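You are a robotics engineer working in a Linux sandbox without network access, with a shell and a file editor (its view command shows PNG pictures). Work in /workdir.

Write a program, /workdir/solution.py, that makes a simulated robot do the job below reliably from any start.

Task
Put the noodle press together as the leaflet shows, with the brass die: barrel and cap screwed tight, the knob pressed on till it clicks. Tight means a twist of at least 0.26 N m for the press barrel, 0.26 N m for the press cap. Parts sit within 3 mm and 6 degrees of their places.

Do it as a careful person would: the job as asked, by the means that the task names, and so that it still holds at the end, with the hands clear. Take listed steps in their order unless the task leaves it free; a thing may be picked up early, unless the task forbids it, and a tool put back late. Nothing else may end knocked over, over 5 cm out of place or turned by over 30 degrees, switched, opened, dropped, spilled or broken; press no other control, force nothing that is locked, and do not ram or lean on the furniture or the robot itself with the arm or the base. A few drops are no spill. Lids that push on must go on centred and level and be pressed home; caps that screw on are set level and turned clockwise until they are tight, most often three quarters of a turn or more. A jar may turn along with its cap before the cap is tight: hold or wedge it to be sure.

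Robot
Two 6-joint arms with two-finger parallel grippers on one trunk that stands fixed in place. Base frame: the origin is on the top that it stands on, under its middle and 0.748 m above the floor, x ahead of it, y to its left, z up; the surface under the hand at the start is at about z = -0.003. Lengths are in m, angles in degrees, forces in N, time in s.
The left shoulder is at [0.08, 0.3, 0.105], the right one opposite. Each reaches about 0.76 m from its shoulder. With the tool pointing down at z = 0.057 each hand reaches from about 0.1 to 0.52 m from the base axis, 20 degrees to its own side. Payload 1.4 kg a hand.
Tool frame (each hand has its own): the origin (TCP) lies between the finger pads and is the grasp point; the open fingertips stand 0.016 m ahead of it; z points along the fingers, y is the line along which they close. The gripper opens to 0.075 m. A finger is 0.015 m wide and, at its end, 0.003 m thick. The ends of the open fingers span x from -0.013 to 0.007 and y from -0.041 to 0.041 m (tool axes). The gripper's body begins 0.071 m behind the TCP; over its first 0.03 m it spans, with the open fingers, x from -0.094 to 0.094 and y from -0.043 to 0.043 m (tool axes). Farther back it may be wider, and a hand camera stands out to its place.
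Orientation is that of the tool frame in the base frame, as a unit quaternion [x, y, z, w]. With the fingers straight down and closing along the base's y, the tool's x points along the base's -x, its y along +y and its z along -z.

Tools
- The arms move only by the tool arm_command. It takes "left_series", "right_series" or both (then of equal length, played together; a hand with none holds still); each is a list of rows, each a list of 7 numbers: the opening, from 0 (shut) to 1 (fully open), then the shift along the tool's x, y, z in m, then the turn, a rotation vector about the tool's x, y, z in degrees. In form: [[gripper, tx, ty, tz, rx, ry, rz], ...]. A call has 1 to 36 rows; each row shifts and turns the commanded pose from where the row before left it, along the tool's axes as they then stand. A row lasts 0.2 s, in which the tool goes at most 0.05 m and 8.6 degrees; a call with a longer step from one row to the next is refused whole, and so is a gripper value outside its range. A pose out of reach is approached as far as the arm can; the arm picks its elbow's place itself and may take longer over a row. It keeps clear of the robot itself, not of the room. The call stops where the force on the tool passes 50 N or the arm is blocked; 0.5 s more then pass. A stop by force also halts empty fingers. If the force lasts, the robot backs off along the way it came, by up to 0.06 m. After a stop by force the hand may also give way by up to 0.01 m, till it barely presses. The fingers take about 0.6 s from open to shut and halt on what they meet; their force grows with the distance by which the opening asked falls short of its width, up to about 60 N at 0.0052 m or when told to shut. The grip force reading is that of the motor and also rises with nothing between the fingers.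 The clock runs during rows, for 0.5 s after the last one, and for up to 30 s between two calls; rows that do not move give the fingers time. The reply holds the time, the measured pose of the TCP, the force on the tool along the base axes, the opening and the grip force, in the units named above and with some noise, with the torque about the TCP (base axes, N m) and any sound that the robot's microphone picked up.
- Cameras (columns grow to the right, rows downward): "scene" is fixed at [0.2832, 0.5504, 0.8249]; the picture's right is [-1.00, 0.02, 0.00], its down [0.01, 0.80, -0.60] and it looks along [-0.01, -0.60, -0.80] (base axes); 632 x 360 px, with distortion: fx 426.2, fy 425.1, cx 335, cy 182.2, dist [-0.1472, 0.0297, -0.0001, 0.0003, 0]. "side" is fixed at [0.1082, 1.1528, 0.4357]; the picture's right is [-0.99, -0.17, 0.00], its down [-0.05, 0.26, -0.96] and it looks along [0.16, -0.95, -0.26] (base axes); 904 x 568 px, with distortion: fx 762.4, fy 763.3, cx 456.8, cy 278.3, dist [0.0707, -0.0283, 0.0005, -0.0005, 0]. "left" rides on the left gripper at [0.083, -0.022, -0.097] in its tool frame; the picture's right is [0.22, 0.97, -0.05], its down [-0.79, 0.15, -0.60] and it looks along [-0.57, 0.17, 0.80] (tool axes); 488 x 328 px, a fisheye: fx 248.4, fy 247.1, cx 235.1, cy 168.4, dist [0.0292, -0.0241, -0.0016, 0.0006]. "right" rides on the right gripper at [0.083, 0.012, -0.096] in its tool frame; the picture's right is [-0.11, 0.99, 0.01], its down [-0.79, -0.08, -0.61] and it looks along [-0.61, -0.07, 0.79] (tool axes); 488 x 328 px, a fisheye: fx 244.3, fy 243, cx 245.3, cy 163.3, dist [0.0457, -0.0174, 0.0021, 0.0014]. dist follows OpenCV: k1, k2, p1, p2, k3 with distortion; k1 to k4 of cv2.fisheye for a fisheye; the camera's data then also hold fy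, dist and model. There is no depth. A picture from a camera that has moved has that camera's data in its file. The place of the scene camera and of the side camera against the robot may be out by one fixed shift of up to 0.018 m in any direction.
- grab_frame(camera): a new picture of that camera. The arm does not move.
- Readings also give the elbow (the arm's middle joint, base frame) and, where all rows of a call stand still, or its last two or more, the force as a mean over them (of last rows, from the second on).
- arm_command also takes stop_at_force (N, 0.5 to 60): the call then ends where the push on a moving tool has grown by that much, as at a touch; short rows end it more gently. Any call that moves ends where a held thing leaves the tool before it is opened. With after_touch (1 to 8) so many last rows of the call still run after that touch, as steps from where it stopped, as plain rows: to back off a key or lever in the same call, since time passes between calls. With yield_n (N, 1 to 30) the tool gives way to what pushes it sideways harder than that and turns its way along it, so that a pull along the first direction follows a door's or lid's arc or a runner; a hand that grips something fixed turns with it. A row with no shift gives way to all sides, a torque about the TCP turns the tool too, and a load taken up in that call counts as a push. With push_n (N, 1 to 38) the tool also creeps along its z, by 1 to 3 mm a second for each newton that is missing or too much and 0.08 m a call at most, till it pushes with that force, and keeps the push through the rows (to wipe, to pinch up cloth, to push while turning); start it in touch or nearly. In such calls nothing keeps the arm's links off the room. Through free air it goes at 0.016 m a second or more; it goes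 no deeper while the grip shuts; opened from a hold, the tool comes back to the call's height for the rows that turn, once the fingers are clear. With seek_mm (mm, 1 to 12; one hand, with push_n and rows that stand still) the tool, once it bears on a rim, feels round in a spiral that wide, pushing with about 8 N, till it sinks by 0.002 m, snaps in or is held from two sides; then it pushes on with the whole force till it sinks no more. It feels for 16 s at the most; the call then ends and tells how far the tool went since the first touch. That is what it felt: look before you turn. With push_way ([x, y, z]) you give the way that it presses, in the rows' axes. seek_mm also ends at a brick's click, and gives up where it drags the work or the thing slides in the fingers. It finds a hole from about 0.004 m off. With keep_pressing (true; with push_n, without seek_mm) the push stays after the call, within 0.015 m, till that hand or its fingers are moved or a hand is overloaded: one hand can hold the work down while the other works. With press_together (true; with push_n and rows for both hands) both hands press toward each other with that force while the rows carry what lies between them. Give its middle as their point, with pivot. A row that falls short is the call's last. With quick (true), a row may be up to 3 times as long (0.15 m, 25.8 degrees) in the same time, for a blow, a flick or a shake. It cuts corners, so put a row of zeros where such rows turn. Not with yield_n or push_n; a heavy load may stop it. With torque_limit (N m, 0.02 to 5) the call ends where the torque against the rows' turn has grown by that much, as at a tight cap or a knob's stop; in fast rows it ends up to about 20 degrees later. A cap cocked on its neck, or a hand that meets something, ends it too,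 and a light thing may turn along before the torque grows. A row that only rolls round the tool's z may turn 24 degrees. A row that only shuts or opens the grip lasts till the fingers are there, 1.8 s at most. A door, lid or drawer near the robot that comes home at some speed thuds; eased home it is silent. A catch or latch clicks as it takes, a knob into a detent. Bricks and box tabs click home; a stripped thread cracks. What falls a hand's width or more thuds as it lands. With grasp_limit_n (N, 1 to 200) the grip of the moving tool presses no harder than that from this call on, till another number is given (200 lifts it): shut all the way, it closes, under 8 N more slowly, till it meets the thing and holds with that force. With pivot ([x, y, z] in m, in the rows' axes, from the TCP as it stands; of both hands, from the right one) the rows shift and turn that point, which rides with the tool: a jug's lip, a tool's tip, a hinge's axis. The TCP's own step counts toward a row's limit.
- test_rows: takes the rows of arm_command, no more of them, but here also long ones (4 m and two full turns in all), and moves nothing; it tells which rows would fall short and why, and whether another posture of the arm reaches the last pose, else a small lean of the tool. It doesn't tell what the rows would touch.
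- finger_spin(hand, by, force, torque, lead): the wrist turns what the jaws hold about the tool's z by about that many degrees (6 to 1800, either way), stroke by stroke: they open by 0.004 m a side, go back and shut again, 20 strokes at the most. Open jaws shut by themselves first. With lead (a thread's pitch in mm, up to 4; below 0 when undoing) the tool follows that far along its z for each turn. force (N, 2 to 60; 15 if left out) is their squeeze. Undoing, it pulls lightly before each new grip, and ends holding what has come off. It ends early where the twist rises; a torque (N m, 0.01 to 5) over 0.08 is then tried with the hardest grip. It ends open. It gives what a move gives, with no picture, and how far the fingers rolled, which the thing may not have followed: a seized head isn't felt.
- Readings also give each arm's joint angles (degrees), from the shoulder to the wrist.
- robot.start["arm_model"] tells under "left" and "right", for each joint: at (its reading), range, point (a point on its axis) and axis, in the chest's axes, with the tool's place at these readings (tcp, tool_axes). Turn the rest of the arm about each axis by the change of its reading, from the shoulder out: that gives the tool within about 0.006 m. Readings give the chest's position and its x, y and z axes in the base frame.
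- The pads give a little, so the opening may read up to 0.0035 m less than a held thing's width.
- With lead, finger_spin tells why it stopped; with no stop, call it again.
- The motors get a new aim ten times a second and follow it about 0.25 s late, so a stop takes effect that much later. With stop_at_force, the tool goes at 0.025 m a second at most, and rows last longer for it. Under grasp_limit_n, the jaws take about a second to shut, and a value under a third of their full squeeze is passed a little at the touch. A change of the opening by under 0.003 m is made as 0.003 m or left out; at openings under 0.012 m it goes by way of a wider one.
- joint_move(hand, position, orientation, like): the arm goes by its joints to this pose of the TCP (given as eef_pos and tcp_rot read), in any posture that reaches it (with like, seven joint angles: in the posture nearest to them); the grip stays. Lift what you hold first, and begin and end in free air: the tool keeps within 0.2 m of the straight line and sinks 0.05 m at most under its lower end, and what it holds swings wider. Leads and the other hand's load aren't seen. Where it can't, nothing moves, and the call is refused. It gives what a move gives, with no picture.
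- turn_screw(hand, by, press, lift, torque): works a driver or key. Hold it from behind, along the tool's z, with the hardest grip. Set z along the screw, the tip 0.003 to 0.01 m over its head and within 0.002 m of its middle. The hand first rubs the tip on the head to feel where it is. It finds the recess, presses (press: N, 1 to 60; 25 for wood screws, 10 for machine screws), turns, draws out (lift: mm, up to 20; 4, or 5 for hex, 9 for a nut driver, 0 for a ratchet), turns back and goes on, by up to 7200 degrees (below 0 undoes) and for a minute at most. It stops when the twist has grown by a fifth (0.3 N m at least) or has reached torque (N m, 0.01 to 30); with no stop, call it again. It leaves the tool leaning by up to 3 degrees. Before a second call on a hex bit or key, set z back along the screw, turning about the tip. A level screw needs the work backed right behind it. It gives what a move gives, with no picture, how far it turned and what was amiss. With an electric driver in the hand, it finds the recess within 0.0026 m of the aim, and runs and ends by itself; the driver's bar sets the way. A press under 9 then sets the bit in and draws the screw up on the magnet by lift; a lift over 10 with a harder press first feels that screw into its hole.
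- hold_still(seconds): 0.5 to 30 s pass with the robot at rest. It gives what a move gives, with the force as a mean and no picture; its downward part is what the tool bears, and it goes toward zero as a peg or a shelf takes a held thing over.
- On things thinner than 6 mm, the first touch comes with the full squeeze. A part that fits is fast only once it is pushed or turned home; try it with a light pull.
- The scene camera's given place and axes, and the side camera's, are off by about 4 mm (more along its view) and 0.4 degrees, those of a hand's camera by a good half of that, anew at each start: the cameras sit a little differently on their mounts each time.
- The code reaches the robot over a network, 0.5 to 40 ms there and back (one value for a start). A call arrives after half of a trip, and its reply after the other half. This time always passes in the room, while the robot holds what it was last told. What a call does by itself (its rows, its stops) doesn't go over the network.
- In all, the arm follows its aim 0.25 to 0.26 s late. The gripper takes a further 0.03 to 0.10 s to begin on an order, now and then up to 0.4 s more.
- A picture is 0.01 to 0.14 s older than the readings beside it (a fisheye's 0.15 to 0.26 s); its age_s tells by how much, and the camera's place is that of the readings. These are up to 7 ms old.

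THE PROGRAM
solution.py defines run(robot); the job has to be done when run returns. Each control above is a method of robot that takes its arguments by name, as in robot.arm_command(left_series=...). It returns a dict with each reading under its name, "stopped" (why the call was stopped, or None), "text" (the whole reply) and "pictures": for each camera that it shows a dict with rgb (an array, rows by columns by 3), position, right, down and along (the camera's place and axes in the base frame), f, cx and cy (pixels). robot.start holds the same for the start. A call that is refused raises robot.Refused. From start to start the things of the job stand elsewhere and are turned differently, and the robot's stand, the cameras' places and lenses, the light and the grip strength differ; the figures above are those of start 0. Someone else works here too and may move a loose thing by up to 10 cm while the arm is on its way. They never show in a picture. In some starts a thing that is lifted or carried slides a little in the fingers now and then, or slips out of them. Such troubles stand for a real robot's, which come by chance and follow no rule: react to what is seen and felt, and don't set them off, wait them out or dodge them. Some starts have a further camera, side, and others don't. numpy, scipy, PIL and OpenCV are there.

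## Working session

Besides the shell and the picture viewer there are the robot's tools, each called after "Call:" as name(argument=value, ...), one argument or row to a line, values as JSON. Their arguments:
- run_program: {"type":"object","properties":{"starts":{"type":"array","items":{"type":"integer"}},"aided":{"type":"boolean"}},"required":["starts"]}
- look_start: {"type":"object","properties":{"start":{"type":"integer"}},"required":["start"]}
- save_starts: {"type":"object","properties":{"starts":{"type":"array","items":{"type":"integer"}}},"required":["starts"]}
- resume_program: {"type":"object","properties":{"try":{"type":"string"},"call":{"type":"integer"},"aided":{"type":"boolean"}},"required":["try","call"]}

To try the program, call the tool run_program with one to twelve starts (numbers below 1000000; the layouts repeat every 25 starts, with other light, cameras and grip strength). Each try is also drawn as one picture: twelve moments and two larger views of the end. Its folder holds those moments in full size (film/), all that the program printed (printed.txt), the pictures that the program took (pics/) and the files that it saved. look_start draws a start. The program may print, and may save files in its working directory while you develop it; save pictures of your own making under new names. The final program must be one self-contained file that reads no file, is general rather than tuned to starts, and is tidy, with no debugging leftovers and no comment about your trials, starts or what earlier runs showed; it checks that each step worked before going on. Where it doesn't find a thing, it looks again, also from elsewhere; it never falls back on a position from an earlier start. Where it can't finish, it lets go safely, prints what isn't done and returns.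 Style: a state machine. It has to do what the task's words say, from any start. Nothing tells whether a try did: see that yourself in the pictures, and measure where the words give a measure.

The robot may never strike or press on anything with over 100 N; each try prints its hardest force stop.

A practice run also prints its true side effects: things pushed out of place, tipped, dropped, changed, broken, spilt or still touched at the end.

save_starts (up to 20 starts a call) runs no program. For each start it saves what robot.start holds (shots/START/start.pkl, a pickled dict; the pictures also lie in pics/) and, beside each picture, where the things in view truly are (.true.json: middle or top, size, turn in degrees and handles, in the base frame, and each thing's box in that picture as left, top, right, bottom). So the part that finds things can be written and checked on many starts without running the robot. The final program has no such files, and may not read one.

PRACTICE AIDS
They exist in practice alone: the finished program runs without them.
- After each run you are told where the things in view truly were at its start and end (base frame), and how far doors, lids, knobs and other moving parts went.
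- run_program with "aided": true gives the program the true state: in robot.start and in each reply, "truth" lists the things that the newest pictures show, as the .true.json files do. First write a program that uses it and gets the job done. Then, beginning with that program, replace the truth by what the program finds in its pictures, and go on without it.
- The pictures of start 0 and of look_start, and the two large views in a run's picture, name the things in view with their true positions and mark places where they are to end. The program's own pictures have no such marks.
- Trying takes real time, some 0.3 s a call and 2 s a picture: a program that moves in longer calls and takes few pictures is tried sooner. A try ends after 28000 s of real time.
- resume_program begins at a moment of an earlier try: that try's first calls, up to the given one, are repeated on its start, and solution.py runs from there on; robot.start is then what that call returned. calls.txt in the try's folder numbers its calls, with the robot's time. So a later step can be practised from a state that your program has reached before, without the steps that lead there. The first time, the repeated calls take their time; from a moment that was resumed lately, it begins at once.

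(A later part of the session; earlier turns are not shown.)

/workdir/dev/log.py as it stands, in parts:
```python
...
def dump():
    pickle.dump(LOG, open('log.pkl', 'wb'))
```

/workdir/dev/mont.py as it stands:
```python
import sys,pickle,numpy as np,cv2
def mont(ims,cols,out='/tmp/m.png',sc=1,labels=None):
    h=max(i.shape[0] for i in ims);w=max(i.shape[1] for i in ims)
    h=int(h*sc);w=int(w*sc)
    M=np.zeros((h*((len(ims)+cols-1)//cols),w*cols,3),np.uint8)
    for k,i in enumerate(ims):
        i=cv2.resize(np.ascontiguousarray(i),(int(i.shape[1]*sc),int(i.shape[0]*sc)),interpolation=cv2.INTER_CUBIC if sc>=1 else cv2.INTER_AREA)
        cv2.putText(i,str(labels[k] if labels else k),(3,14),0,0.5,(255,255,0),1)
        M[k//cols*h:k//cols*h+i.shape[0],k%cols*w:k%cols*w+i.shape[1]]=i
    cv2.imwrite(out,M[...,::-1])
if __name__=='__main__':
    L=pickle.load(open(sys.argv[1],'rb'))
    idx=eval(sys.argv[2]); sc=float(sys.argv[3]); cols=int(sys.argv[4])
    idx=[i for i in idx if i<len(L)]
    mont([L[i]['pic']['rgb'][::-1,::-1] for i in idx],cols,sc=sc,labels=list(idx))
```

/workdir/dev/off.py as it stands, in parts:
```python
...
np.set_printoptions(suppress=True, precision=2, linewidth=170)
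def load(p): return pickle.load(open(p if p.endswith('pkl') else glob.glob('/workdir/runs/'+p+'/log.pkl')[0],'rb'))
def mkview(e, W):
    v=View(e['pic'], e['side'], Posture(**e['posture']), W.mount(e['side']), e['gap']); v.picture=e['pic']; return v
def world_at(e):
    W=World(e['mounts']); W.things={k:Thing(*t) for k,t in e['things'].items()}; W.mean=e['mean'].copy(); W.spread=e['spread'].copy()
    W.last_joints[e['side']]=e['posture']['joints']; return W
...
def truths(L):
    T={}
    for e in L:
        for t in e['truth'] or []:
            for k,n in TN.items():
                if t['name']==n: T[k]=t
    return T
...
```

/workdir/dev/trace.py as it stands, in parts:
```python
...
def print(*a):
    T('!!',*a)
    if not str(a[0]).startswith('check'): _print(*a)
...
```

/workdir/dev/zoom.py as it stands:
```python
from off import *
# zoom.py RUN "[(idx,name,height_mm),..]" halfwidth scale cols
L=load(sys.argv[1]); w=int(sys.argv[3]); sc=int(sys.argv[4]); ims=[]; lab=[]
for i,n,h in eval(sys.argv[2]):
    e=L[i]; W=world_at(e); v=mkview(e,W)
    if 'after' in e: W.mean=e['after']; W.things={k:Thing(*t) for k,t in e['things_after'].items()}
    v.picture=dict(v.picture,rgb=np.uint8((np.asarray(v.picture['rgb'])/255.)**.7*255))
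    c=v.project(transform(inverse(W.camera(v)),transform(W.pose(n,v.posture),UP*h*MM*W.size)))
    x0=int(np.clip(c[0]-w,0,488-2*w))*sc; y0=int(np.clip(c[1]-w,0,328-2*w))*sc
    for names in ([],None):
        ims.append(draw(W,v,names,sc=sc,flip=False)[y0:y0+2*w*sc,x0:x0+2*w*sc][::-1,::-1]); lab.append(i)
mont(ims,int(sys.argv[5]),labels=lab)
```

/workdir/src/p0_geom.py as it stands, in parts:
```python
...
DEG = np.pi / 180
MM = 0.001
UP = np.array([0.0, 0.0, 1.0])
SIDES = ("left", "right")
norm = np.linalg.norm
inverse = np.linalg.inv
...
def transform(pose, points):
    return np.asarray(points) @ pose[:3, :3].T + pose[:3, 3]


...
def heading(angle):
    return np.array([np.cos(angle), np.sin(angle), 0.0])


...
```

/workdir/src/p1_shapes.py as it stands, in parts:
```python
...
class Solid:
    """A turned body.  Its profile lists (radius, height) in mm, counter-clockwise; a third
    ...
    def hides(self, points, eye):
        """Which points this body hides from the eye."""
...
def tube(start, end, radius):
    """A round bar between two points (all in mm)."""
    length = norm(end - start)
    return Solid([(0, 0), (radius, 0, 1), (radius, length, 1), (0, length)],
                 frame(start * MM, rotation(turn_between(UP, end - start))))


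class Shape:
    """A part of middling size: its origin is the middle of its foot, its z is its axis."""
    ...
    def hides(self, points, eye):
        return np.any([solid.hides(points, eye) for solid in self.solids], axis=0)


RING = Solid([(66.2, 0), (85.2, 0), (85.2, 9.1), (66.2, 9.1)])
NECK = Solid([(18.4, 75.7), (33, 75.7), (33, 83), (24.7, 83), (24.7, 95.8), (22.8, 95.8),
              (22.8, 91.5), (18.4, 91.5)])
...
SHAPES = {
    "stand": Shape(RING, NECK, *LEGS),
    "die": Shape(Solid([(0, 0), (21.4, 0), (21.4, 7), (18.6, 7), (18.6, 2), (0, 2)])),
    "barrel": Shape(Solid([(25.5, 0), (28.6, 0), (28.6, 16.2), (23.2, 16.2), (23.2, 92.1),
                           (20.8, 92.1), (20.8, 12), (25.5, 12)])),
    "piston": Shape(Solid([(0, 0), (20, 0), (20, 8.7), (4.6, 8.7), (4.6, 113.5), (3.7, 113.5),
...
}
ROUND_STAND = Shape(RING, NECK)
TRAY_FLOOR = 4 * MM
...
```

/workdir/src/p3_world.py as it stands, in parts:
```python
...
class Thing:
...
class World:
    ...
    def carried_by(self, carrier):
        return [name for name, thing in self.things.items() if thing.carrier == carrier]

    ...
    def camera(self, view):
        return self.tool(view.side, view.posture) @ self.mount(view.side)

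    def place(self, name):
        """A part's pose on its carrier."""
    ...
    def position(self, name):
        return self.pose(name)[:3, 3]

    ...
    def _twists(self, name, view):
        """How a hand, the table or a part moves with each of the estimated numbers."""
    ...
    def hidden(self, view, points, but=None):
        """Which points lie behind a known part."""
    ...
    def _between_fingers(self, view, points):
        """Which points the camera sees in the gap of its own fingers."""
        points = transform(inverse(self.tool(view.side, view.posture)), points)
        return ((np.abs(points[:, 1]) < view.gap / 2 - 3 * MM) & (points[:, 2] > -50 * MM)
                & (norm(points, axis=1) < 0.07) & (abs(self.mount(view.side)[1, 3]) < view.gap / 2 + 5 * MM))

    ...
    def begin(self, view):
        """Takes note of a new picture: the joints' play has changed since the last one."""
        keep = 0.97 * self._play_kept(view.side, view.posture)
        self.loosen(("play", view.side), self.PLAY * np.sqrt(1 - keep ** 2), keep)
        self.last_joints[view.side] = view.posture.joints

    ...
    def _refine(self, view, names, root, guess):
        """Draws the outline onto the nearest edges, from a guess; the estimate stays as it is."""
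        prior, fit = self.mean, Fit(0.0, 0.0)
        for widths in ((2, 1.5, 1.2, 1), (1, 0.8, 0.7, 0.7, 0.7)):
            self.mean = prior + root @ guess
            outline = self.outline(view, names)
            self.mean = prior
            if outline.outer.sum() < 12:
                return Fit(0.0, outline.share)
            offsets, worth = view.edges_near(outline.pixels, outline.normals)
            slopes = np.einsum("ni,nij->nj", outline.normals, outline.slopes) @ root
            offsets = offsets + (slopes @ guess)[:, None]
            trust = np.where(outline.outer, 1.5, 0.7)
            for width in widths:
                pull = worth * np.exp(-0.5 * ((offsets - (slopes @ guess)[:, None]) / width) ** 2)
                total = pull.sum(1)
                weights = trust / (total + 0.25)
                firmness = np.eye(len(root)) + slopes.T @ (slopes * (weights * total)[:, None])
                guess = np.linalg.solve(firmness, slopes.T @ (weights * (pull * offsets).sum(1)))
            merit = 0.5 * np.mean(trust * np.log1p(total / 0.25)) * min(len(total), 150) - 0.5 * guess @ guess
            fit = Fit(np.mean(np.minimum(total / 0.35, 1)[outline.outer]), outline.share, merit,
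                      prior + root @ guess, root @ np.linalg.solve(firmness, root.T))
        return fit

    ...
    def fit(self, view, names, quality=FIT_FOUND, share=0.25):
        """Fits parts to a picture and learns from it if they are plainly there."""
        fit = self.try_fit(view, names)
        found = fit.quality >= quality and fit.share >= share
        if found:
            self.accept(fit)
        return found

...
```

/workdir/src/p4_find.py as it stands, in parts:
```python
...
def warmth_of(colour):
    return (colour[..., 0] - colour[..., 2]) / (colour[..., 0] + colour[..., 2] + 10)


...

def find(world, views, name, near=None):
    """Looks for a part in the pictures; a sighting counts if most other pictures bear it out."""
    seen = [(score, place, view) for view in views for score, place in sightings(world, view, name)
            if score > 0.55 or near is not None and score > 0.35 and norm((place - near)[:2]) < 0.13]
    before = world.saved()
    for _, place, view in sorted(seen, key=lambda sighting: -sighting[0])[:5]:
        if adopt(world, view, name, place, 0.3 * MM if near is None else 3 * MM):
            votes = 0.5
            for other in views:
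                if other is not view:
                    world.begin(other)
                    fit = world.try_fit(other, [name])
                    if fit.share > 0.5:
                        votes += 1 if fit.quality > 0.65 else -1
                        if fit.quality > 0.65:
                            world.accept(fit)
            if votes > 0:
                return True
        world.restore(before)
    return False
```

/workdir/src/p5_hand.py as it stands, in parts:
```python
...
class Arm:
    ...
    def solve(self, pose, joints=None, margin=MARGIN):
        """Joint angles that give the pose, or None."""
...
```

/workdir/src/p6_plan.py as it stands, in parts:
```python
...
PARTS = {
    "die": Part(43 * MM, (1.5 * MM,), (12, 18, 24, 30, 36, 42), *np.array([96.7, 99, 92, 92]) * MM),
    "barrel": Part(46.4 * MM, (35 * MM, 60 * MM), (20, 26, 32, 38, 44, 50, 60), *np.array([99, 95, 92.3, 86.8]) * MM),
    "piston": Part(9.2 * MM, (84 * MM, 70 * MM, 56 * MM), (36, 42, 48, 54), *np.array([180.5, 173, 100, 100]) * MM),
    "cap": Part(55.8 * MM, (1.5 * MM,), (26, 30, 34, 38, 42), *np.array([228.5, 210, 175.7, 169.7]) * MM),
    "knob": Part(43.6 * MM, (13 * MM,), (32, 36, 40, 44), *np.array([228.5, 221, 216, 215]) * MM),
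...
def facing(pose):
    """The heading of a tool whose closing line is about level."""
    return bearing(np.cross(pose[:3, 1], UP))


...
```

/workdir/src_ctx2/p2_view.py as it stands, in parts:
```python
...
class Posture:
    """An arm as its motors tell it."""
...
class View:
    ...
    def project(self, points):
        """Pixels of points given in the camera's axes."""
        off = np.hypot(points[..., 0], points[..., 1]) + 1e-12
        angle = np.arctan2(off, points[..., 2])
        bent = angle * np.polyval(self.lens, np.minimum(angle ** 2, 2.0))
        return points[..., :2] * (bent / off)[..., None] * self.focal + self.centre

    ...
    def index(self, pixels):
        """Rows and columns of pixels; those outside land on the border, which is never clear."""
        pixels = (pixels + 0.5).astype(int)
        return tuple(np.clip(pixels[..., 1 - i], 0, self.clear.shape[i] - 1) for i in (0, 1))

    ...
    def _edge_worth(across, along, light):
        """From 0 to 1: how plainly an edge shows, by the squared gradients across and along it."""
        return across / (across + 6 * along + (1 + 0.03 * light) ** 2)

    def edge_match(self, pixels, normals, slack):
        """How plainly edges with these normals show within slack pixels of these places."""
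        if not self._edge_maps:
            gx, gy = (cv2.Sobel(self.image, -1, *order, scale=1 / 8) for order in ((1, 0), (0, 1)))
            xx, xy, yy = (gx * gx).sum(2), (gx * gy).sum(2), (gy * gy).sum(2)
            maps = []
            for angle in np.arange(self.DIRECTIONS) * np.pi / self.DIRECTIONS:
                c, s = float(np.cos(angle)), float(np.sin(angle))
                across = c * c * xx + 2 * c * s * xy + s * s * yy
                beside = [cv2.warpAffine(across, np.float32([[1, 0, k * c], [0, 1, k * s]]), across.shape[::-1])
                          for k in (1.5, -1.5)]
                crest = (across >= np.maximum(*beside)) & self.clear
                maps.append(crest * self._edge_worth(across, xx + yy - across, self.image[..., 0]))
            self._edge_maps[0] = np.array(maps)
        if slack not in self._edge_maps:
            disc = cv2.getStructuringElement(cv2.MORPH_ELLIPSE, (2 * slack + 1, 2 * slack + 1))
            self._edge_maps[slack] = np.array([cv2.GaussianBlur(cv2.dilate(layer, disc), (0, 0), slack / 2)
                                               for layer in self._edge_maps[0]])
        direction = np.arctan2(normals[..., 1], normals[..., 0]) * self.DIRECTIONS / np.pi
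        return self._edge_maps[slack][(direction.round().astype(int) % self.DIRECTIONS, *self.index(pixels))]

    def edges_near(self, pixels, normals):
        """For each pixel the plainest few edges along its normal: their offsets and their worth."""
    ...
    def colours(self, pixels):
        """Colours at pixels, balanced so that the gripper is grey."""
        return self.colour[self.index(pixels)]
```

View /tmp/m.png

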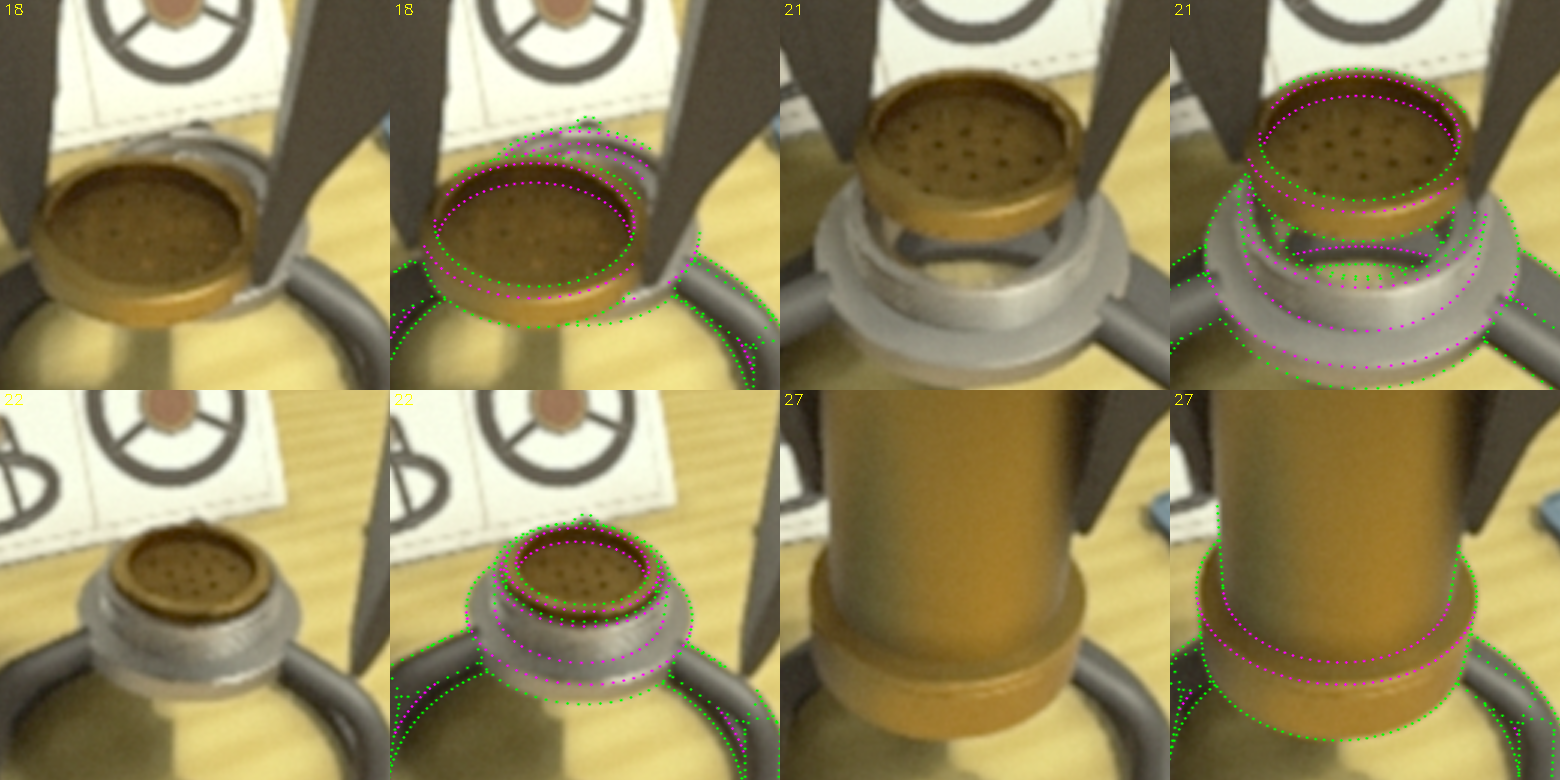

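```bash
cd /workdir/dev; cat > shape_ba.py <<'E'
from off import *
import json
# profiles with named parameters
PROF={
'ring':[('a','0'),('b','0'),('b','h'),('a','h')],
'neck':[('a','h0'),('b','h0'),('b','h1'),('c','h1'),('c','h2'),('d','h2'),('d','h3'),('a','h3')],
'die':[('0','0'),('a','0'),('a','h'),('b','h'),('b','f'),('0','f')],
'barrel':[('i','0'),('a','0'),('a','h'),('b','h'),('b','t'),('c','t'),('c','j'),('i','j')],
'piston':[('0','0'),('a','0'),('a','h'),('b','h'),('b','s'),('c','s'),('c','t'),('0','t')],
'cap':[('i','0'),('a','0'),('a','h'),('b','h'),('b','t'),('c','t'),('c','j'),('i','j')],
'knob':[('0','0'),('a','0'),('a','h'),('r1','z1',1),('r2','z2',1),('r2','z3',1),('r4','z4',1),('r5','z5',1),('0','t',1)]}
TH={}
for n,p in PROF.items():
    S={'ring':RING,'neck':NECK}.get(n) or SHAPES[n].solids[0]
    for c,v in zip(p,S.corners):
        for k,x in zip(c,v):
            if k!='0': TH[n,k]=x/MM
for n,v in (('leg0',(76,10,61.8,68,5)),('leg1',(57,73.6,33,79.4,5))):
    for k,x in zip(('r0','z0','r1','z1','R'),v): TH[n,k]=x
if len(sys.argv)>2: TH=pickle.load(open(sys.argv[2],'rb'))
KEYS=list(TH); IX={k:i for i,k in enumerate(KEYS)}; th0=np.array([TH[k] for k in KEYS]); th=th0.copy()
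def build():
    g=lambda n,k: 0 if k=='0' else th[IX[n,k]]
    S={n:Solid([(g(n,c[0]),g(n,c[1]))+tuple(c[2:]) for c in p]) for n,p in PROF.items()}
    for n in S: S[n].tag=n
    legs=[]
    for a in (0,120*DEG,240*DEG):
        for n in('leg0','leg1'):
            t=tube(g(n,'r0')*heading(a)+g(n,'z0')*UP,g(n,'r1')*heading(a)+g(n,'z1')*UP,g(n,'R')); t.tag=n; t.a=a; legs.append(t)
    SHAPES['stand']=Shape(S['ring'],S['neck'],*legs)
    for n in PARTS: SHAPES[n]=Shape(S[n])
def edges(shape,eye,sp):
    P=[];Tn=[];O=[];D=[]
    for s in shape.solids:
        p,t,o=s.edges(eye,sp); q=transform(s.into,p); r=norm(q[:,:2],axis=1); rad=q*[1,1,0]/(r[:,None]+1e-12); d=np.zeros((len(p),3,len(th)))
        if s.tag.startswith('leg'):
            u=q[:,2]/s.corners[2,1]
            for k,w,dr in(('r0',1-u,heading(s.a)),('z0',1-u,UP),('r1',u,heading(s.a)),('z1',u,UP)): d[:,:,IX[s.tag,k]]=w[:,None]*dr
            d[:,:,IX[s.tag,'R']]=rad@s.place[:3,:3].T
        else:
            x=np.c_[r,q[:,2]][:,None]-s.corners; u=np.clip((x*s.faces).sum(2)/(s.faces**2).sum(1),0,1); f=norm(x-u[...,None]*s.faces,axis=2).argmin(1); u=u[np.arange(len(f)),f]
            pr=PROF[s.tag]
            for i in range(len(pr)):
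                w=(f==i)*(1-u)+((f+1)%len(pr)==i)*u
                if pr[i][0]!='0': d[:,:,IX[s.tag,pr[i][0]]]+=w[:,None]*rad
                if pr[i][1]!='0': d[:,:,IX[s.tag,pr[i][1]]]+=w[:,None]*UP
        P.append(p);Tn.append(t);O.append(o);D.append(d*MM)
    P,Tn,O,D=map(np.concatenate,(P,Tn,O,D)); k=~shape.hides(P,eye); return P[k],Tn[k],O[k],D[k]
def true_size(L):
    T=truths(L[:14]); return (T['piston']['size'][2]+T['barrel']['size'][2]+T['stand']['size'][2]+sum(T['stand']['size'][:2]))/((128.5+92.8+96.7+338)*MM)
def group(W,v,names,its):
    held=W.things[names[0]].carrier in SIDES
    sd=np.full(len(W.mean),1e-7); sd[W.slot[names[0]]]=np.r_[[5*MM]*3,(1*DEG,3*DEG,1*DEG) if held else (.3*DEG,.3*DEG,3*DEG)]
    for n in names[1:]: sd[W.slot[n]]=np.r_[.25*MM,.25*MM,2*MM,.15*DEG,.15*DEG,1e-7]
    use=np.where(sd>2e-7)[0]
    for it in range(its):
        cam=W.camera(v); into=inverse(cam); A=[];B=[];R=[];Wt=[]
        for n in names:
            pose=W.pose(n,v.posture); eye=transform(inverse(pose),cam[:3,3])/W.size
            p,t,o,d=edges(SHAPES[n],eye,min(4*MM,3*norm(eye-UP*SHAPES[n].height/2)/v.focal[0]))
            p=transform(pose,p*W.size); t=t@pose[:3,:3].T; d=pose[:3,:3]@d*W.size
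            px=v.project(transform(into,p)); k=v.clear[v.index(px)]|W._between_fingers(v,p); k[k]=~W.hidden(v,p[k],but=n)
            p,t,o,d,px=p[k],t[k],o[k],d[k],px[k]
            if len(p)<3: continue
            sh=(v.project(transform(into,p[:,None]+1e-5*np.eye(3)))-px[:,None]).transpose(0,2,1)/1e-5
            al=(sh@t[:,:,None])[:,:,0]; nr=al[:,::-1]*[1,-1]/(norm(al,axis=1,keepdims=True)+1e-12); g=np.einsum('ni,nij->nj',nr,sh)
            off,wo=v.edges_near(px,nr); pull=wo*np.exp(-.5*(off/WIDTH)**2); tot=pull.sum(1)
            A.append((np.c_[g,np.cross(p,g)]@W._twists(n,v))[:,use]); B.append(np.einsum('nj,njk->nk',g,d)); R.append((pull*off).sum(1)/(tot+1e-9)); Wt.append(np.where(o,1.5,.7)*tot/(tot+.25))
        if not A: return None
        A,B,R,Wt=map(np.concatenate,(A,B,R,Wt)); H=A.T@(A*Wt[:,None])+np.diag(sd[use]**-2.); b=A.T@(Wt*R)-(W.mean-W.prior)[use]/sd[use]**2
        dx=np.linalg.solve(H,b); W.mean[use]+=dx
    C=A.T@(B*Wt[:,None]); G=np.linalg.solve(H,C)
    return B.T@(B*Wt[:,None])-C.T@G, B.T@(Wt*R)-C.T@dx, use, G, (Wt*(R-A@dx)**2).sum(), Wt.sum()
ITEMS=[]
for r in sorted(glob.glob('/workdir/runs/'+sys.argv[1]+'/log.pkl')):
    L=load(r); s=true_size(L); last=None; print(r,round(s,4),round(world_at(L[-1]).size,4))
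    for i,e in enumerate(L):
        if 'things_after' not in e: continue
        W=world_at(e); W.mean=e['after'].copy(); W.things={k:Thing(*t) for k,t in e['things_after'].items()}; W.spread=None
        key=(tuple(t.carrier for t in W.things.values()),tuple((e['posture']['joints']/DEG/8).round()))
        if key==last: continue
        last=key; W.mean[W.slot['size']]=s-1; W.prior=W.mean.copy()
        for n in W.carried_by('stand'): W.prior[W.slot[n]]*=[0,0,1,0,0,0]
        tcp=e['posture']['pose'][:3,3]
        G=[[n] for n in W.carried_by(e['side'])]+[[n]+(W.carried_by('stand') if n=='stand' else []) for n in W.carried_by('table') if norm((W.position(n)-tcp)[:2])<.09]
        e={k:e[k] for k in('pic','side','posture','gap')}; ITEMS.append((e,W,G))
    del L
print(len(ITEMS))
for it,WIDTH in enumerate((1.3,1.3,1.1,1,1,.9,.9,.9)):
    build(); H=np.eye(len(th))*1.; b=(th0-th)*1.; back=[]; E=0;N=0
    for e,W,G in ITEMS:
        v=mkview(e,W)
        for names in G:
            r=group(W,v,names,3 if it==0 else 1)
            if r: H+=r[0]; b+=r[1]; back.append((W,r[2],r[3])); E+=r[4]; N+=r[5]
    d=np.linalg.solve(H,b); th+=d
    for W,use,G in back: W.mean[use]-=G@d
    print(it,'rms',np.sqrt(E/N).round(3),'N',int(N),'max step',abs(d).max().round(2),flush=True)
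sd=np.sqrt(np.diag(inverse(H)))
for n in list(PROF)+['leg0','leg1']: print(n,' '.join(f'{k[1]}={th[IX[k]]:.2f}({th0[IX[k]]:.1f})' for k in KEYS if k[0]==n))
pickle.dump(dict(zip(KEYS,th)),open('/tmp/th.pkl','wb'))
for n in PARTS:
    z=[W.place(n)[2,3]/W.size*1e3 for e,W,G in ITEMS if n in W.carried_by('stand') and any(g[0]=='stand' for g in G) and (n=='die' and 'barrel' not in W.carried_by('stand') or n=='barrel' and 'piston' in W.carried_by('stand') or n=='cap' and W.things.get('knob') and W.things['knob'].carrier!='table' or n in('piston','knob'))]
    print(n,'height',np.median(z).round(2),np.std(z).round(2),len(z))
E
time python3 shape_ba.py '01[56]_*'
```

```text
/workdir/runs/015_start0/log.pkl 0.9771 0.9693
/workdir/runs/015_start13/log.pkl 1.0046 0.9964
/workdir/runs/015_start6/log.pkl 0.9634 0.9563
/workdir/runs/015_start7/log.pkl 1.0244 1.0105
/workdir/runs/016_start14/log.pkl 1.0122 1.0012
/workdir/runs/016_start15/log.pkl 0.9634 0.9578
/workdir/runs/016_start16/log.pkl 1.029 1.023
/workdir/runs/016_start5/log.pkl 0.971 0.9651
/workdir/runs/016_start8/log.pkl 1.0061 0.9981
/workdir/runs/016_start9/log.pkl 1.0244 1.0181
551
0 rms 0.522 N 209228 max step 1.63
1 rms 0.491 N 210230 max step 0.61
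2 rms 0.464 N 205504 max step 0.69
3 rms 0.448 N 202571 max step 0.69
4 rms 0.444 N 202710 max step 0.54
5 rms 0.43 N 199493 max step 0.54
6 rms 0.428 N 199629 max step 0.42
7 rms 0.427 N 199705 max step 0.42
ring a=66.02(66.2) b=85.23(85.2) h=8.36(9.1)
neck a=18.30(18.4) h0=75.12(75.7) b=33.09(33.0) h1=81.87(83.0) c=24.47(24.7) h2=94.12(95.8) d=23.44(22.8) h3=88.83(91.5)
die a=21.84(21.4) h=6.52(7.0) b=18.44(18.6) f=1.06(2.0)
barrel i=25.50(25.5) a=28.78(28.6) h=16.62(16.2) b=23.72(23.2) t=93.14(92.1) c=22.48(20.8) j=12.00(12.0)
piston a=19.73(20.0) h=8.91(8.7) b=4.61(4.6) s=113.73(113.5) c=3.65(3.7) t=126.90(127.1)
cap i=24.00(24.0) a=27.80(27.9) h=12.68(12.2) b=9.44(9.4) t=20.06(19.7) c=5.37(5.3) j=10.00(10.0)
knob a=12.25(12.0) h=17.00(17.0) r1=19.44(19.4) z1=18.46(18.3) r2=21.75(21.8) z2=20.45(21.0) z3=30.82(30.5) r4=20.20(20.3) z4=33.16(33.0) r5=12.10(12.4) z5=37.03(36.7) t=37.70(37.7)
leg0 r0=75.73(76.0) z0=9.60(10.0) r1=61.38(61.8) z1=67.16(68.0) R=5.07(5.0)
leg1 r0=57.18(57.0) z0=72.46(73.6) r1=30.64(33.0) z1=78.90(79.4) R=5.12(5.0)
die height 90.6 0.89 54
barrel height 84.52 0.95 142
piston height 99.44 1.38 142
cap height 168.38 0.57 43
knob height 214.43 0.53 9
real	3m7.531s
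user	5m5.068s
sys	0m5.818s
```

```bash
cd /workdir/dev; cat > err.py <<'E'
from off import *
from collections import defaultdict
D=defaultdict(list)
for r in sorted(glob.glob('/workdir/runs/'+sys.argv[1]+'/log.pkl')):
    L=load(r); seen={}
    for i,e in enumerate(L):
        if 'things_after' not in e: continue
        W=world_at(e); W.mean=e['after']; W.things={k:Thing(*t) for k,t in e['things_after'].items()}; po=Posture(**e['posture']); T=truths([e])
        for n in W.carried_by(e['side']):
            if 'stand' not in W.things or n in seen: continue
            P=W.pose(n,po); ref={'die':'stand','barrel':'stand','piston':'barrel','cap':'piston','knob':'piston'}[n]
            d=P[:3,3]-W.position('stand')
            if norm(d[:2])>.006 or d[2]/W.size>PARTS[n].mouth+.012 or n not in T or ref not in T: continue
            seen[n]=1; f=heading(facing(po.pose)); R=np.array([f,np.cross(UP,f),UP])
            mid=lambda k,Q: transform(Q,UP*T[k]['size'][2]/2)
            D[n].append(np.r_[R@((mid(n,P)-mid(ref,W.pose(ref)))-np.subtract(T[n]['centre'],T[ref]['centre']))*1e3,(R@P[:3,2])[:2]/DEG,T[n]['tilt'],(R@W.pose(ref)[:3,2])[:2]/DEG,T[ref]['tilt'],(R@(transform(W.pose(ref),UP*SHAPES[ref].height)-W.position('stand')))[:2]*1e3])
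print('part: err ahead/aside/up | est tilt ahead/aside, true tilt | ref est tilt, true | ref top - stand axis')
for n in D: a=np.array(D[n]); print(n,len(a),a.mean(0),'\n     sd',a.std(0))
E
python3 err.py '01[56]_*'; cp /tmp/th.pkl /tmp/th1.pkl; grep -E '^== (INSERT|CHECK|CARRY)|pic' ../runs/015_start0/trace.txt | tail -22 | cut -c1-150 | head -12; python3 zoom.py 015_start0 "[(59,'piston',95),(77,'piston',105),(78,'piston',120),(50,'barrel',92)]" 65 3 4
```

```text
part: err ahead/aside/up | est tilt ahead/aside, true tilt | ref est tilt, true | ref top - stand axis
die 10 [-0.59 -0.3  -1.11  0.07 -0.1   1.    0.    0.    0.    0.    0.  ] 
     sd [0.8  0.28 0.98 0.17 0.18 0.45 0.   0.   0.   0.   0.  ]
barrel 10 [-1.41 -0.39 -0.72 -0.1  -0.13  0.2   0.    0.    0.    0.    0.  ] 
     sd [0.73 0.43 0.63 0.19 0.15 0.4  0.   0.   0.   0.   0.  ]
piston 10 [ 0.69  0.32 -0.26  0.33  0.07  1.   -0.15 -0.06  0.   -1.13 -0.64] 
     sd [0.85 0.46 0.87 0.34 0.22 0.45 0.19 0.09 0.   0.3  0.2 ]
cap 9 [ 0.87  0.48 -1.27  0.04 -0.08  0.22  0.31  0.13  0.    0.71 -0.33] 
     sd [1.14 0.35 1.   0.14 0.18 0.42 0.76 0.22 0.   1.82 0.46]
knob 9 [-2.05 -0.23 -0.51 -0.13  0.09  1.11 -0.07 -0.12  0.   -0.17 -0.3 ] 
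     sd [0.48 0.7  0.57 0.18 0.13 0.31 0.17 0.19 0.   0.48 0.46]
   pic75 knob 0.88/1.0/106 0.87/1.0/111 [ 0.5  0.3 -0.8 -0.  -0.   0. ] at [ 278.7 -325.7    5.8] ([0.287, -0.322], [0.001, 0.038], 139.0, 0) 
   pic76 knob 0.91/0.8/101 0.92/0.8/101 [ 0.1  0.3  0.6  0.1 -0.4  0.1] at [ 281.4 -325.2   30.3] ([0.29, -0.321], [0.025, 0.063], 139.0, 1) 
== CARRY ['knob'] right call 799 t 944.8 lean 40
   pic77 knob 0.87/0.7/82 0.88/0.8/82 [-0.   0.1 -0.   0.2 -0.   0. ] at [353.5 -18.2 242.4] ([0.357, -0.012], [0.237, 0.274], -140.0, 0) 
   pic77 stand 0.77/0.3/94 0.78/0.3/96 [ 0.4  0.4  0.2 -0.   0.   0.5] at [387.1  18.7   1.9] ([0.387, 0.025], [-0.003, 0.092], -3.0, 0) 
== INSERT ['knob'] right call 802 t 954.3 lean 40
   pic78 knob 0.88/0.7/85 0.89/0.7/87 [ 0.   0.1 -0.   0.1 -0.1  0. ] at [386.3  18.8 227.9] ([0.389, 0.026], [0.223, 0.26], -140.0, 1) 
   pic78 stand 0.85/0.2/102 0.86/0.2/103 [ 0.1  0.1  0.  -0.   0.   0.1] at [387.2  18.8   1.9] ([0.387, 0.025], [-0.003, 0.092], -3.0, 0) 
   pic79 knob 0.87/0.7/84 0.88/0.7/84 [-0.  -0.1  0.   0.1 -0.1 -0. ] at [386.8  18.4 228.5] ([0.388, 0.027], [0.224, 0.262], -140.0, 1) 
   pic79 stand 0.84/0.2/104 0.84/0.2/103 [ 1.5 -0.5  0.  -0.  -0.   0.1] at [388.7  18.4   1.9] ([0.387, 0.025], [-0.003, 0.092], -3.0, 0) 
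   pic80 knob 0.89/0.7/85 0.89/0.7/85 [ 0.1  0.1 -0.   0.   0.1  0. ] at [386.9  18.  229.5] ([0.389, 0.026], [0.225, 0.263], -140.0, 1) 
   pic80 stand 0.86/0.2/106 0.86/0.2/106 [-0.6  0.3  0.  -0.  -0.   0.1] at [388.2  18.6   1.9] ([0.387, 0.025], [-0.003, 0.092], -3.0, 0) 
```

View /tmp/m.png

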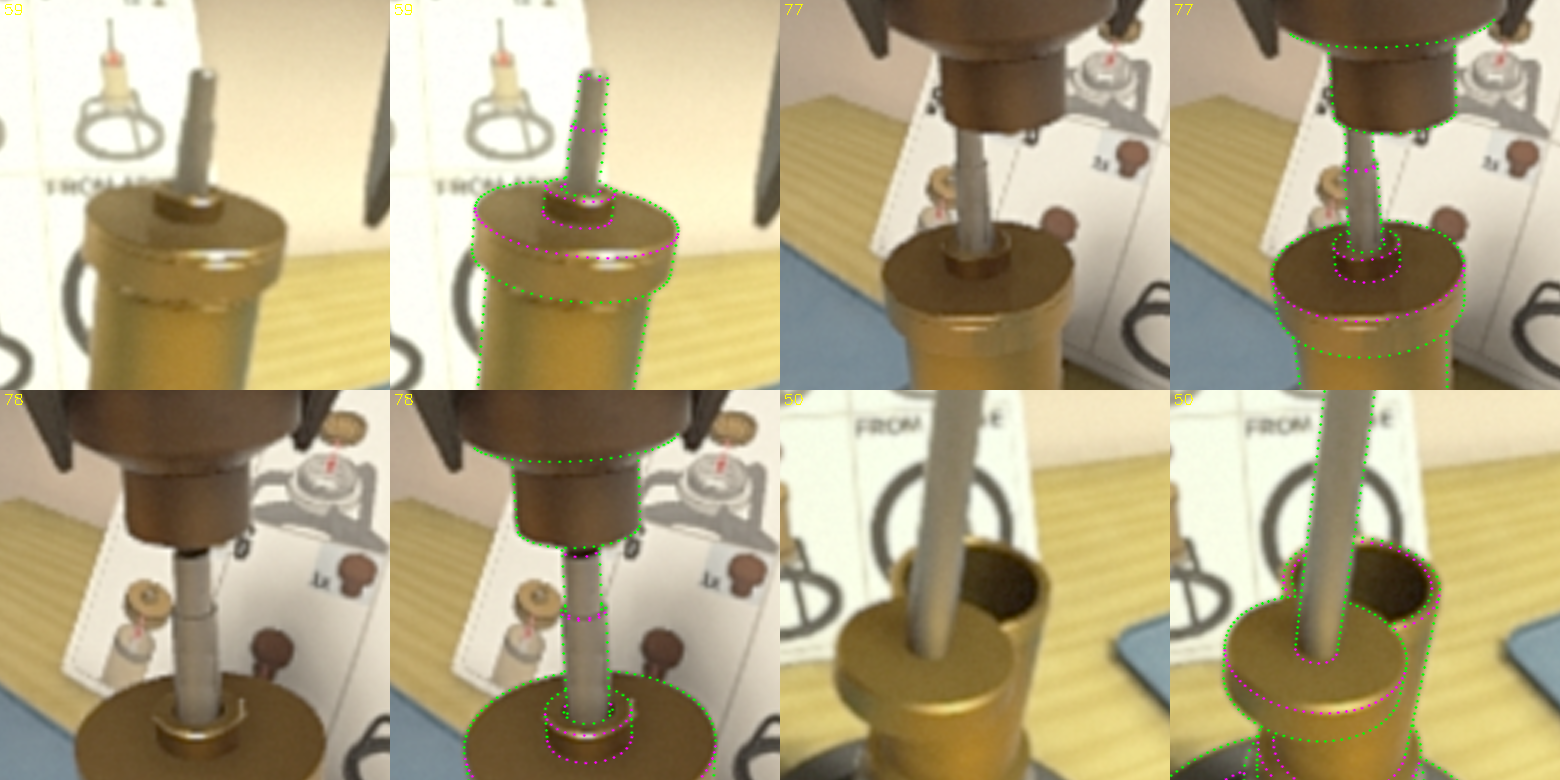

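```bash
cd /workdir/dev; python3 - <<'E'
import json,glob
import numpy as np
from collections import defaultdict
D=defaultdict(list)
for s in range(40):
    T={}
    for f in glob.glob(f'/workdir/shots/{s}/pics/*.true.json'):
        for t in json.load(open(f))['things']: T[t['name']]=t
    sc=(T['press piston']['size'][2]+T['press barrel']['size'][2]+sum(T['press stand']['size']))/((128.5+92.8+96.7+338)*1e-3)
    for k,t in T.items(): D[k].append(np.array(t['size'])/sc*1e3)
for k in D: print(k,np.mean(D[k],0).round(2))
E
grep -h -A12 '^== TAKE' ../runs/01[56]_*/trace.txt | awk '/^== TAKE/{n=$3} /gap/{s[n]=s[n]" "sprintf("%.1f",$2/$4/1.007)} END{for(k in s) print k,s[k]}'
python3 - <<'E'
s=open('shape_ba.py').read()
s=s.replace("build(); H=np.eye(len(th))*1.; b=(th0-th)*1.;","build(); H=np.diag(PW); b=(th0-th)*PW;")
s=s.replace("print(len(ITEMS))","""PW=np.ones(len(th))*3
for k,x in {('ring','b'):85.,('knob','r2'):22.,('piston','a'):19.9,('barrel','c'):20.9,('leg1','r1'):32.}.items(): th0[IX[k]]=x; PW[IX[k]]=1e6""")
s=s.replace("d=np.linalg.solve(H,b); th+=d","d=np.linalg.solve(H,b)*(1.8 if it else 1); th+=d").replace("(1.3,1.3,1.1,1,1,.9,.9,.9)","(1.5,1.3,1.1,1,1,.9,.9,.8,.8,.8,.8,.8,.8,.8)").replace("3 if it==0 else 1","5 if it==0 else 1")
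open('shape_ba.py','w').write(s)
E
time python3 shape_ba.py '01[56]_*' /tmp/th1.pkl | tail -n +11
```

```text
press stand [170.03 168.04  96.58]
brass die [43.46 43.46  7.91]
press piston [ 40.18  40.18 128.58]
press barrel [57.88 56.43 92.77]
press cap [56.01 54.59 20.33]
wooden knob [44.41 44.41 37.78]
blue tray [299.39 319.35  11.98]
star die [43.44 43.44  7.93]
noodle press leaflet [419.55 192.79 264.72]
['knob']  43.2 43.4 43.2 43.5 43.4 43.3 42.8 43.5 43.3
['barrel']  47.3 47.3 47.1 46.5 47.2 46.9 46.5 46.5 47.4 46.2
['cap']  55.7 55.4 55.9 55.0 56.0 55.1 59.9 59.9 59.5 55.4 55.2 55.2 55.5 54.7 55.6
['piston']  9.3 9.2 8.9 9.0 9.3 8.8 8.9 8.9 8.9 9.2 9.2
['die']  42.1 42.0 42.4 42.3 42.5 42.6 42.3 41.8 42.0 0.0 41.5 42.4 42.3
0 rms 0.512 N 214027 max step 1.57
1 rms 0.498 N 210922 max step 0.98
2 rms 0.469 N 206126 max step 1.17
3 rms 0.449 N 203086 max step 1.33
4 rms 0.445 N 203090 max step 0.75
5 rms 0.429 N 200013 max step 0.77
6 rms 0.426 N 200094 max step 0.9
7 rms 0.409 N 196522 max step 1.0
8 rms 0.407 N 196484 max step 1.05
9 rms 0.406 N 196619 max step 1.09
10 rms 0.405 N 196597 max step 1.12
11 rms 0.405 N 196612 max step 1.14
12 rms 0.405 N 196587 max step 0.98
13 rms 0.404 N 196608 max step 0.85
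ring a=65.87(66.0) b=85.00(85.0) h=8.42(8.4)
neck a=18.27(18.3) h0=75.30(75.1) b=32.96(33.1) h1=82.03(81.9) c=23.59(24.5) h2=93.57(94.1) d=23.42(23.4) h3=89.32(88.8)
die a=21.83(21.8) h=6.46(6.5) b=18.33(18.4) f=1.08(1.1)
barrel i=25.50(25.5) a=28.61(28.8) h=16.74(16.6) b=23.62(23.7) t=92.56(93.1) c=20.90(20.9) j=12.00(12.0)
piston a=19.90(19.9) h=8.67(8.9) b=4.62(4.6) s=113.95(113.7) c=3.65(3.7) t=127.10(126.9)
cap i=24.00(24.0) a=27.68(27.8) h=12.61(12.7) b=9.40(9.4) t=19.95(20.1) c=5.32(5.4) j=10.00(10.0)
knob a=12.31(12.2) h=16.87(17.0) r1=19.56(19.4) z1=18.54(18.5) r2=22.00(22.0) z2=20.65(20.4) z3=30.64(30.8) r4=20.30(20.2) z4=33.32(33.2) r5=12.28(12.1) z5=37.16(37.0) t=38.08(37.7)
leg0 r0=75.52(75.7) z0=9.69(9.6) r1=61.21(61.4) z1=67.17(67.2) R=5.06(5.1)
leg1 r0=56.79(57.2) z0=72.63(72.5) r1=32.00(32.0) z1=78.78(78.9) R=5.13(5.1)
die height 90.45 0.91 54
barrel height 84.58 0.92 142
piston height 99.0 1.42 142
cap height 168.2 0.7 43
knob height 213.68 0.7 9
real	5m19.970s
user	8m40.263s
sys	0m10.048s
```

```bash
cd /workdir; cat > dev/ed.py <<'E'
def sub(f,a,b):
    f='/workdir/'+f; s=open(f).read(); assert s.count(a)==1,(f,a,s.count(a)); open(f,'w').write(s.replace(a,b))
def between(f,a,b,new):
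    f='/workdir/'+f; s=open(f).read(); assert s.count(a)==1,(f,a,s.count(a)); i=s.index(a); j=s.index(b,i+1) if b else len(s); open(f,'w').write(s[:i]+new+s[j:])
E
cd dev; python3 - <<'E'
from ed import *
between('src/p1_shapes.py','RING = Solid','ROUND_STAND','''RING = Solid([(65.8, 1.5), (84.8, 1.5), (84.8, 9.9), (65.8, 9.9)])
NECK = Solid([(18.3, 76.8), (32.9, 76.8), (32.9, 83.5), (24.2, 83.5), (24.2, 95.4), (22.9, 95.4),
              (22.9, 90.8), (18.3, 90.8)])
LEGS = [tube(r0 * heading(angle) + z0 * UP, r1 * heading(angle) + z1 * UP, 5.1)
        for angle in (0, 120 * DEG, 240 * DEG)
        for r0, z0, r1, z1 in ((75.4, 11.2, 61.1, 68.6), (56.7, 74.1, 32, 80.3))]
SHAPES = {
    "stand": Shape(RING, NECK, *LEGS),
    "die": Shape(Solid([(0, 0.5), (21.8, 0.5), (21.8, 7), (18.3, 7), (18.3, 1.6), (0, 1.6)])),
    "barrel": Shape(Solid([(25.5, 0), (28.6, 0), (28.6, 16.7), (23.6, 16.7), (23.6, 92.6),
                           (20.9, 92.6), (20.9, 12), (25.5, 12)])),
    "piston": Shape(Solid([(0, 0.5), (20, 0.5), (20, 9.2), (4.6, 9.2), (4.6, 114.5), (3.65, 114.5),
                           (3.65, 127.7), (0, 127.7)])),
    "cap": Shape(Solid([(24, 0), (27.7, 0), (27.7, 12.6), (9.4, 12.6), (9.4, 20), (5.3, 20),
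                        (5.3, 10), (24, 10)])),
    "knob": Shape(Solid([(0, 0), (12.35, 0), (12.35, 16.9), (19.6, 18.6, 1), (22.1, 20.7, 1), (22.1, 30.7, 1),
                         (20.4, 33.4, 1), (12.3, 37.2, 1), (0, 38.1, 1)])),
}
''')
sub('src/p2_view.py','maps.append(crest * self._edge_worth(across, xx + yy - across, self.image[..., 0]))','maps.append(np.uint8(250 * crest * self._edge_worth(across, xx + yy - across, self.image[..., 0])))')
sub('src/p2_view.py','*self.index(pixels))]\n\n    def edges_near','*self.index(pixels))] / 250\n\n    def edges_near')
between('src/p4_find.py','def find(world',None,open('/workdir/src/p4_find.py').read().split('def find(world')[1].join(['def find(world','']).rstrip()+'''


class Ground:
    """What a picture shows of the ground round a place.  The trays are blue and flat; where the
    blue ends there is a tray's rim, or something lies there."""
    CELL = 3 * MM

    def __init__(self, world, view, place):
        ticks = np.arange(-45, 46) * self.CELL
        self.points = np.dstack(np.meshgrid(place[0] + ticks, place[1] + ticks, world.table + 9 * MM))
        pixels = view.project(transform(inverse(world.camera(view)), self.points))
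        hidden = world.hidden(view, self.points.reshape(-1, 3)).reshape(len(ticks), -1)
        seen = view.clear[view.index(pixels)] & ~self._widened(hidden, 4 * MM)
        blue = cv2.medianBlur(np.uint8(warmth_of(view.colours(pixels)) < -0.05), 3) > 0
        self.tray, self.other = seen & blue, seen & ~blue

    def _widened(self, cells, by):
        across = 2 * round(by / self.CELL) + 1
        disc = cv2.getStructuringElement(cv2.MORPH_ELLIPSE, (across, across))
        return cv2.dilate(np.uint8(cells), disc) > 0

    def bumps(self):
        return self.points[self.tray & self._widened(self.other, self.CELL)]

    def bare_spots(self, radius):
        """Places with even ground that far round them."""
        spots = []
        for cells, floor in ((self.tray, TRAY_FLOOR), (self.other, 0.0)):
            uneven = self._widened(np.pad(~cells, 1, constant_values=True), radius)[1:-1, 1:-1]
            spots += list(self.points[~uneven] + (floor - 9 * MM) * UP)
        return spots


''')
E
cat > t7.py <<'E'
from off import *
ims=[];lab=[]
for r,i,n in [('016_start15',3,'cap'),('016_start8',16,'die'),('016_start8',17,'die'),('015_start6',61,'cap'),('015_start7',16,'die'),('016_start9',18,'die'),('016_start16',11,'cap'),('016_start5',11,'cap'),('016_start14',4,'die')]:
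    L=load(r); j=max(14,next(k for k in range(i,len(L)) if n in L[k]['things'])); W=world_at(L[j]); v=mkview(L[i],W); W.begin(v)
    for k in W.carried_by('table'): W.fit(v,[k])
    t=time.time(); G=Ground(W,v,W.position(n)); t=time.time()-t
    im=np.ascontiguousarray(np.asarray(v.picture['rgb'],np.uint8))
    pr=lambda P: v.project(transform(inverse(W.camera(v)),np.reshape(P,(-1,3))))
    for p in pr(G.bare_spots(.045)): cv2.circle(im,tuple(p.round().astype(int).tolist()),0,(0,255,0),-1)
    for p in pr(G.bumps()): cv2.circle(im,tuple(p.round().astype(int).tolist()),1,(255,0,0),-1)
    ims.append(im[::-1,::-1]); lab.append(f'{r} {t:.2f}')
mont(ims,3,labels=lab)
st=pickle.load(open('/workdir/shots/0/start.pkl','rb')); print(st['arm_model']['left']['range'])
E
python3 t7.py
```

```text
[[-148.0, 173.0], [-88.0, 118.0], [0.0, 0.0], [2.0, 175.0], [-88.0, 88.0], [2.0, 178.0], [-118.0, 118.0]]
```

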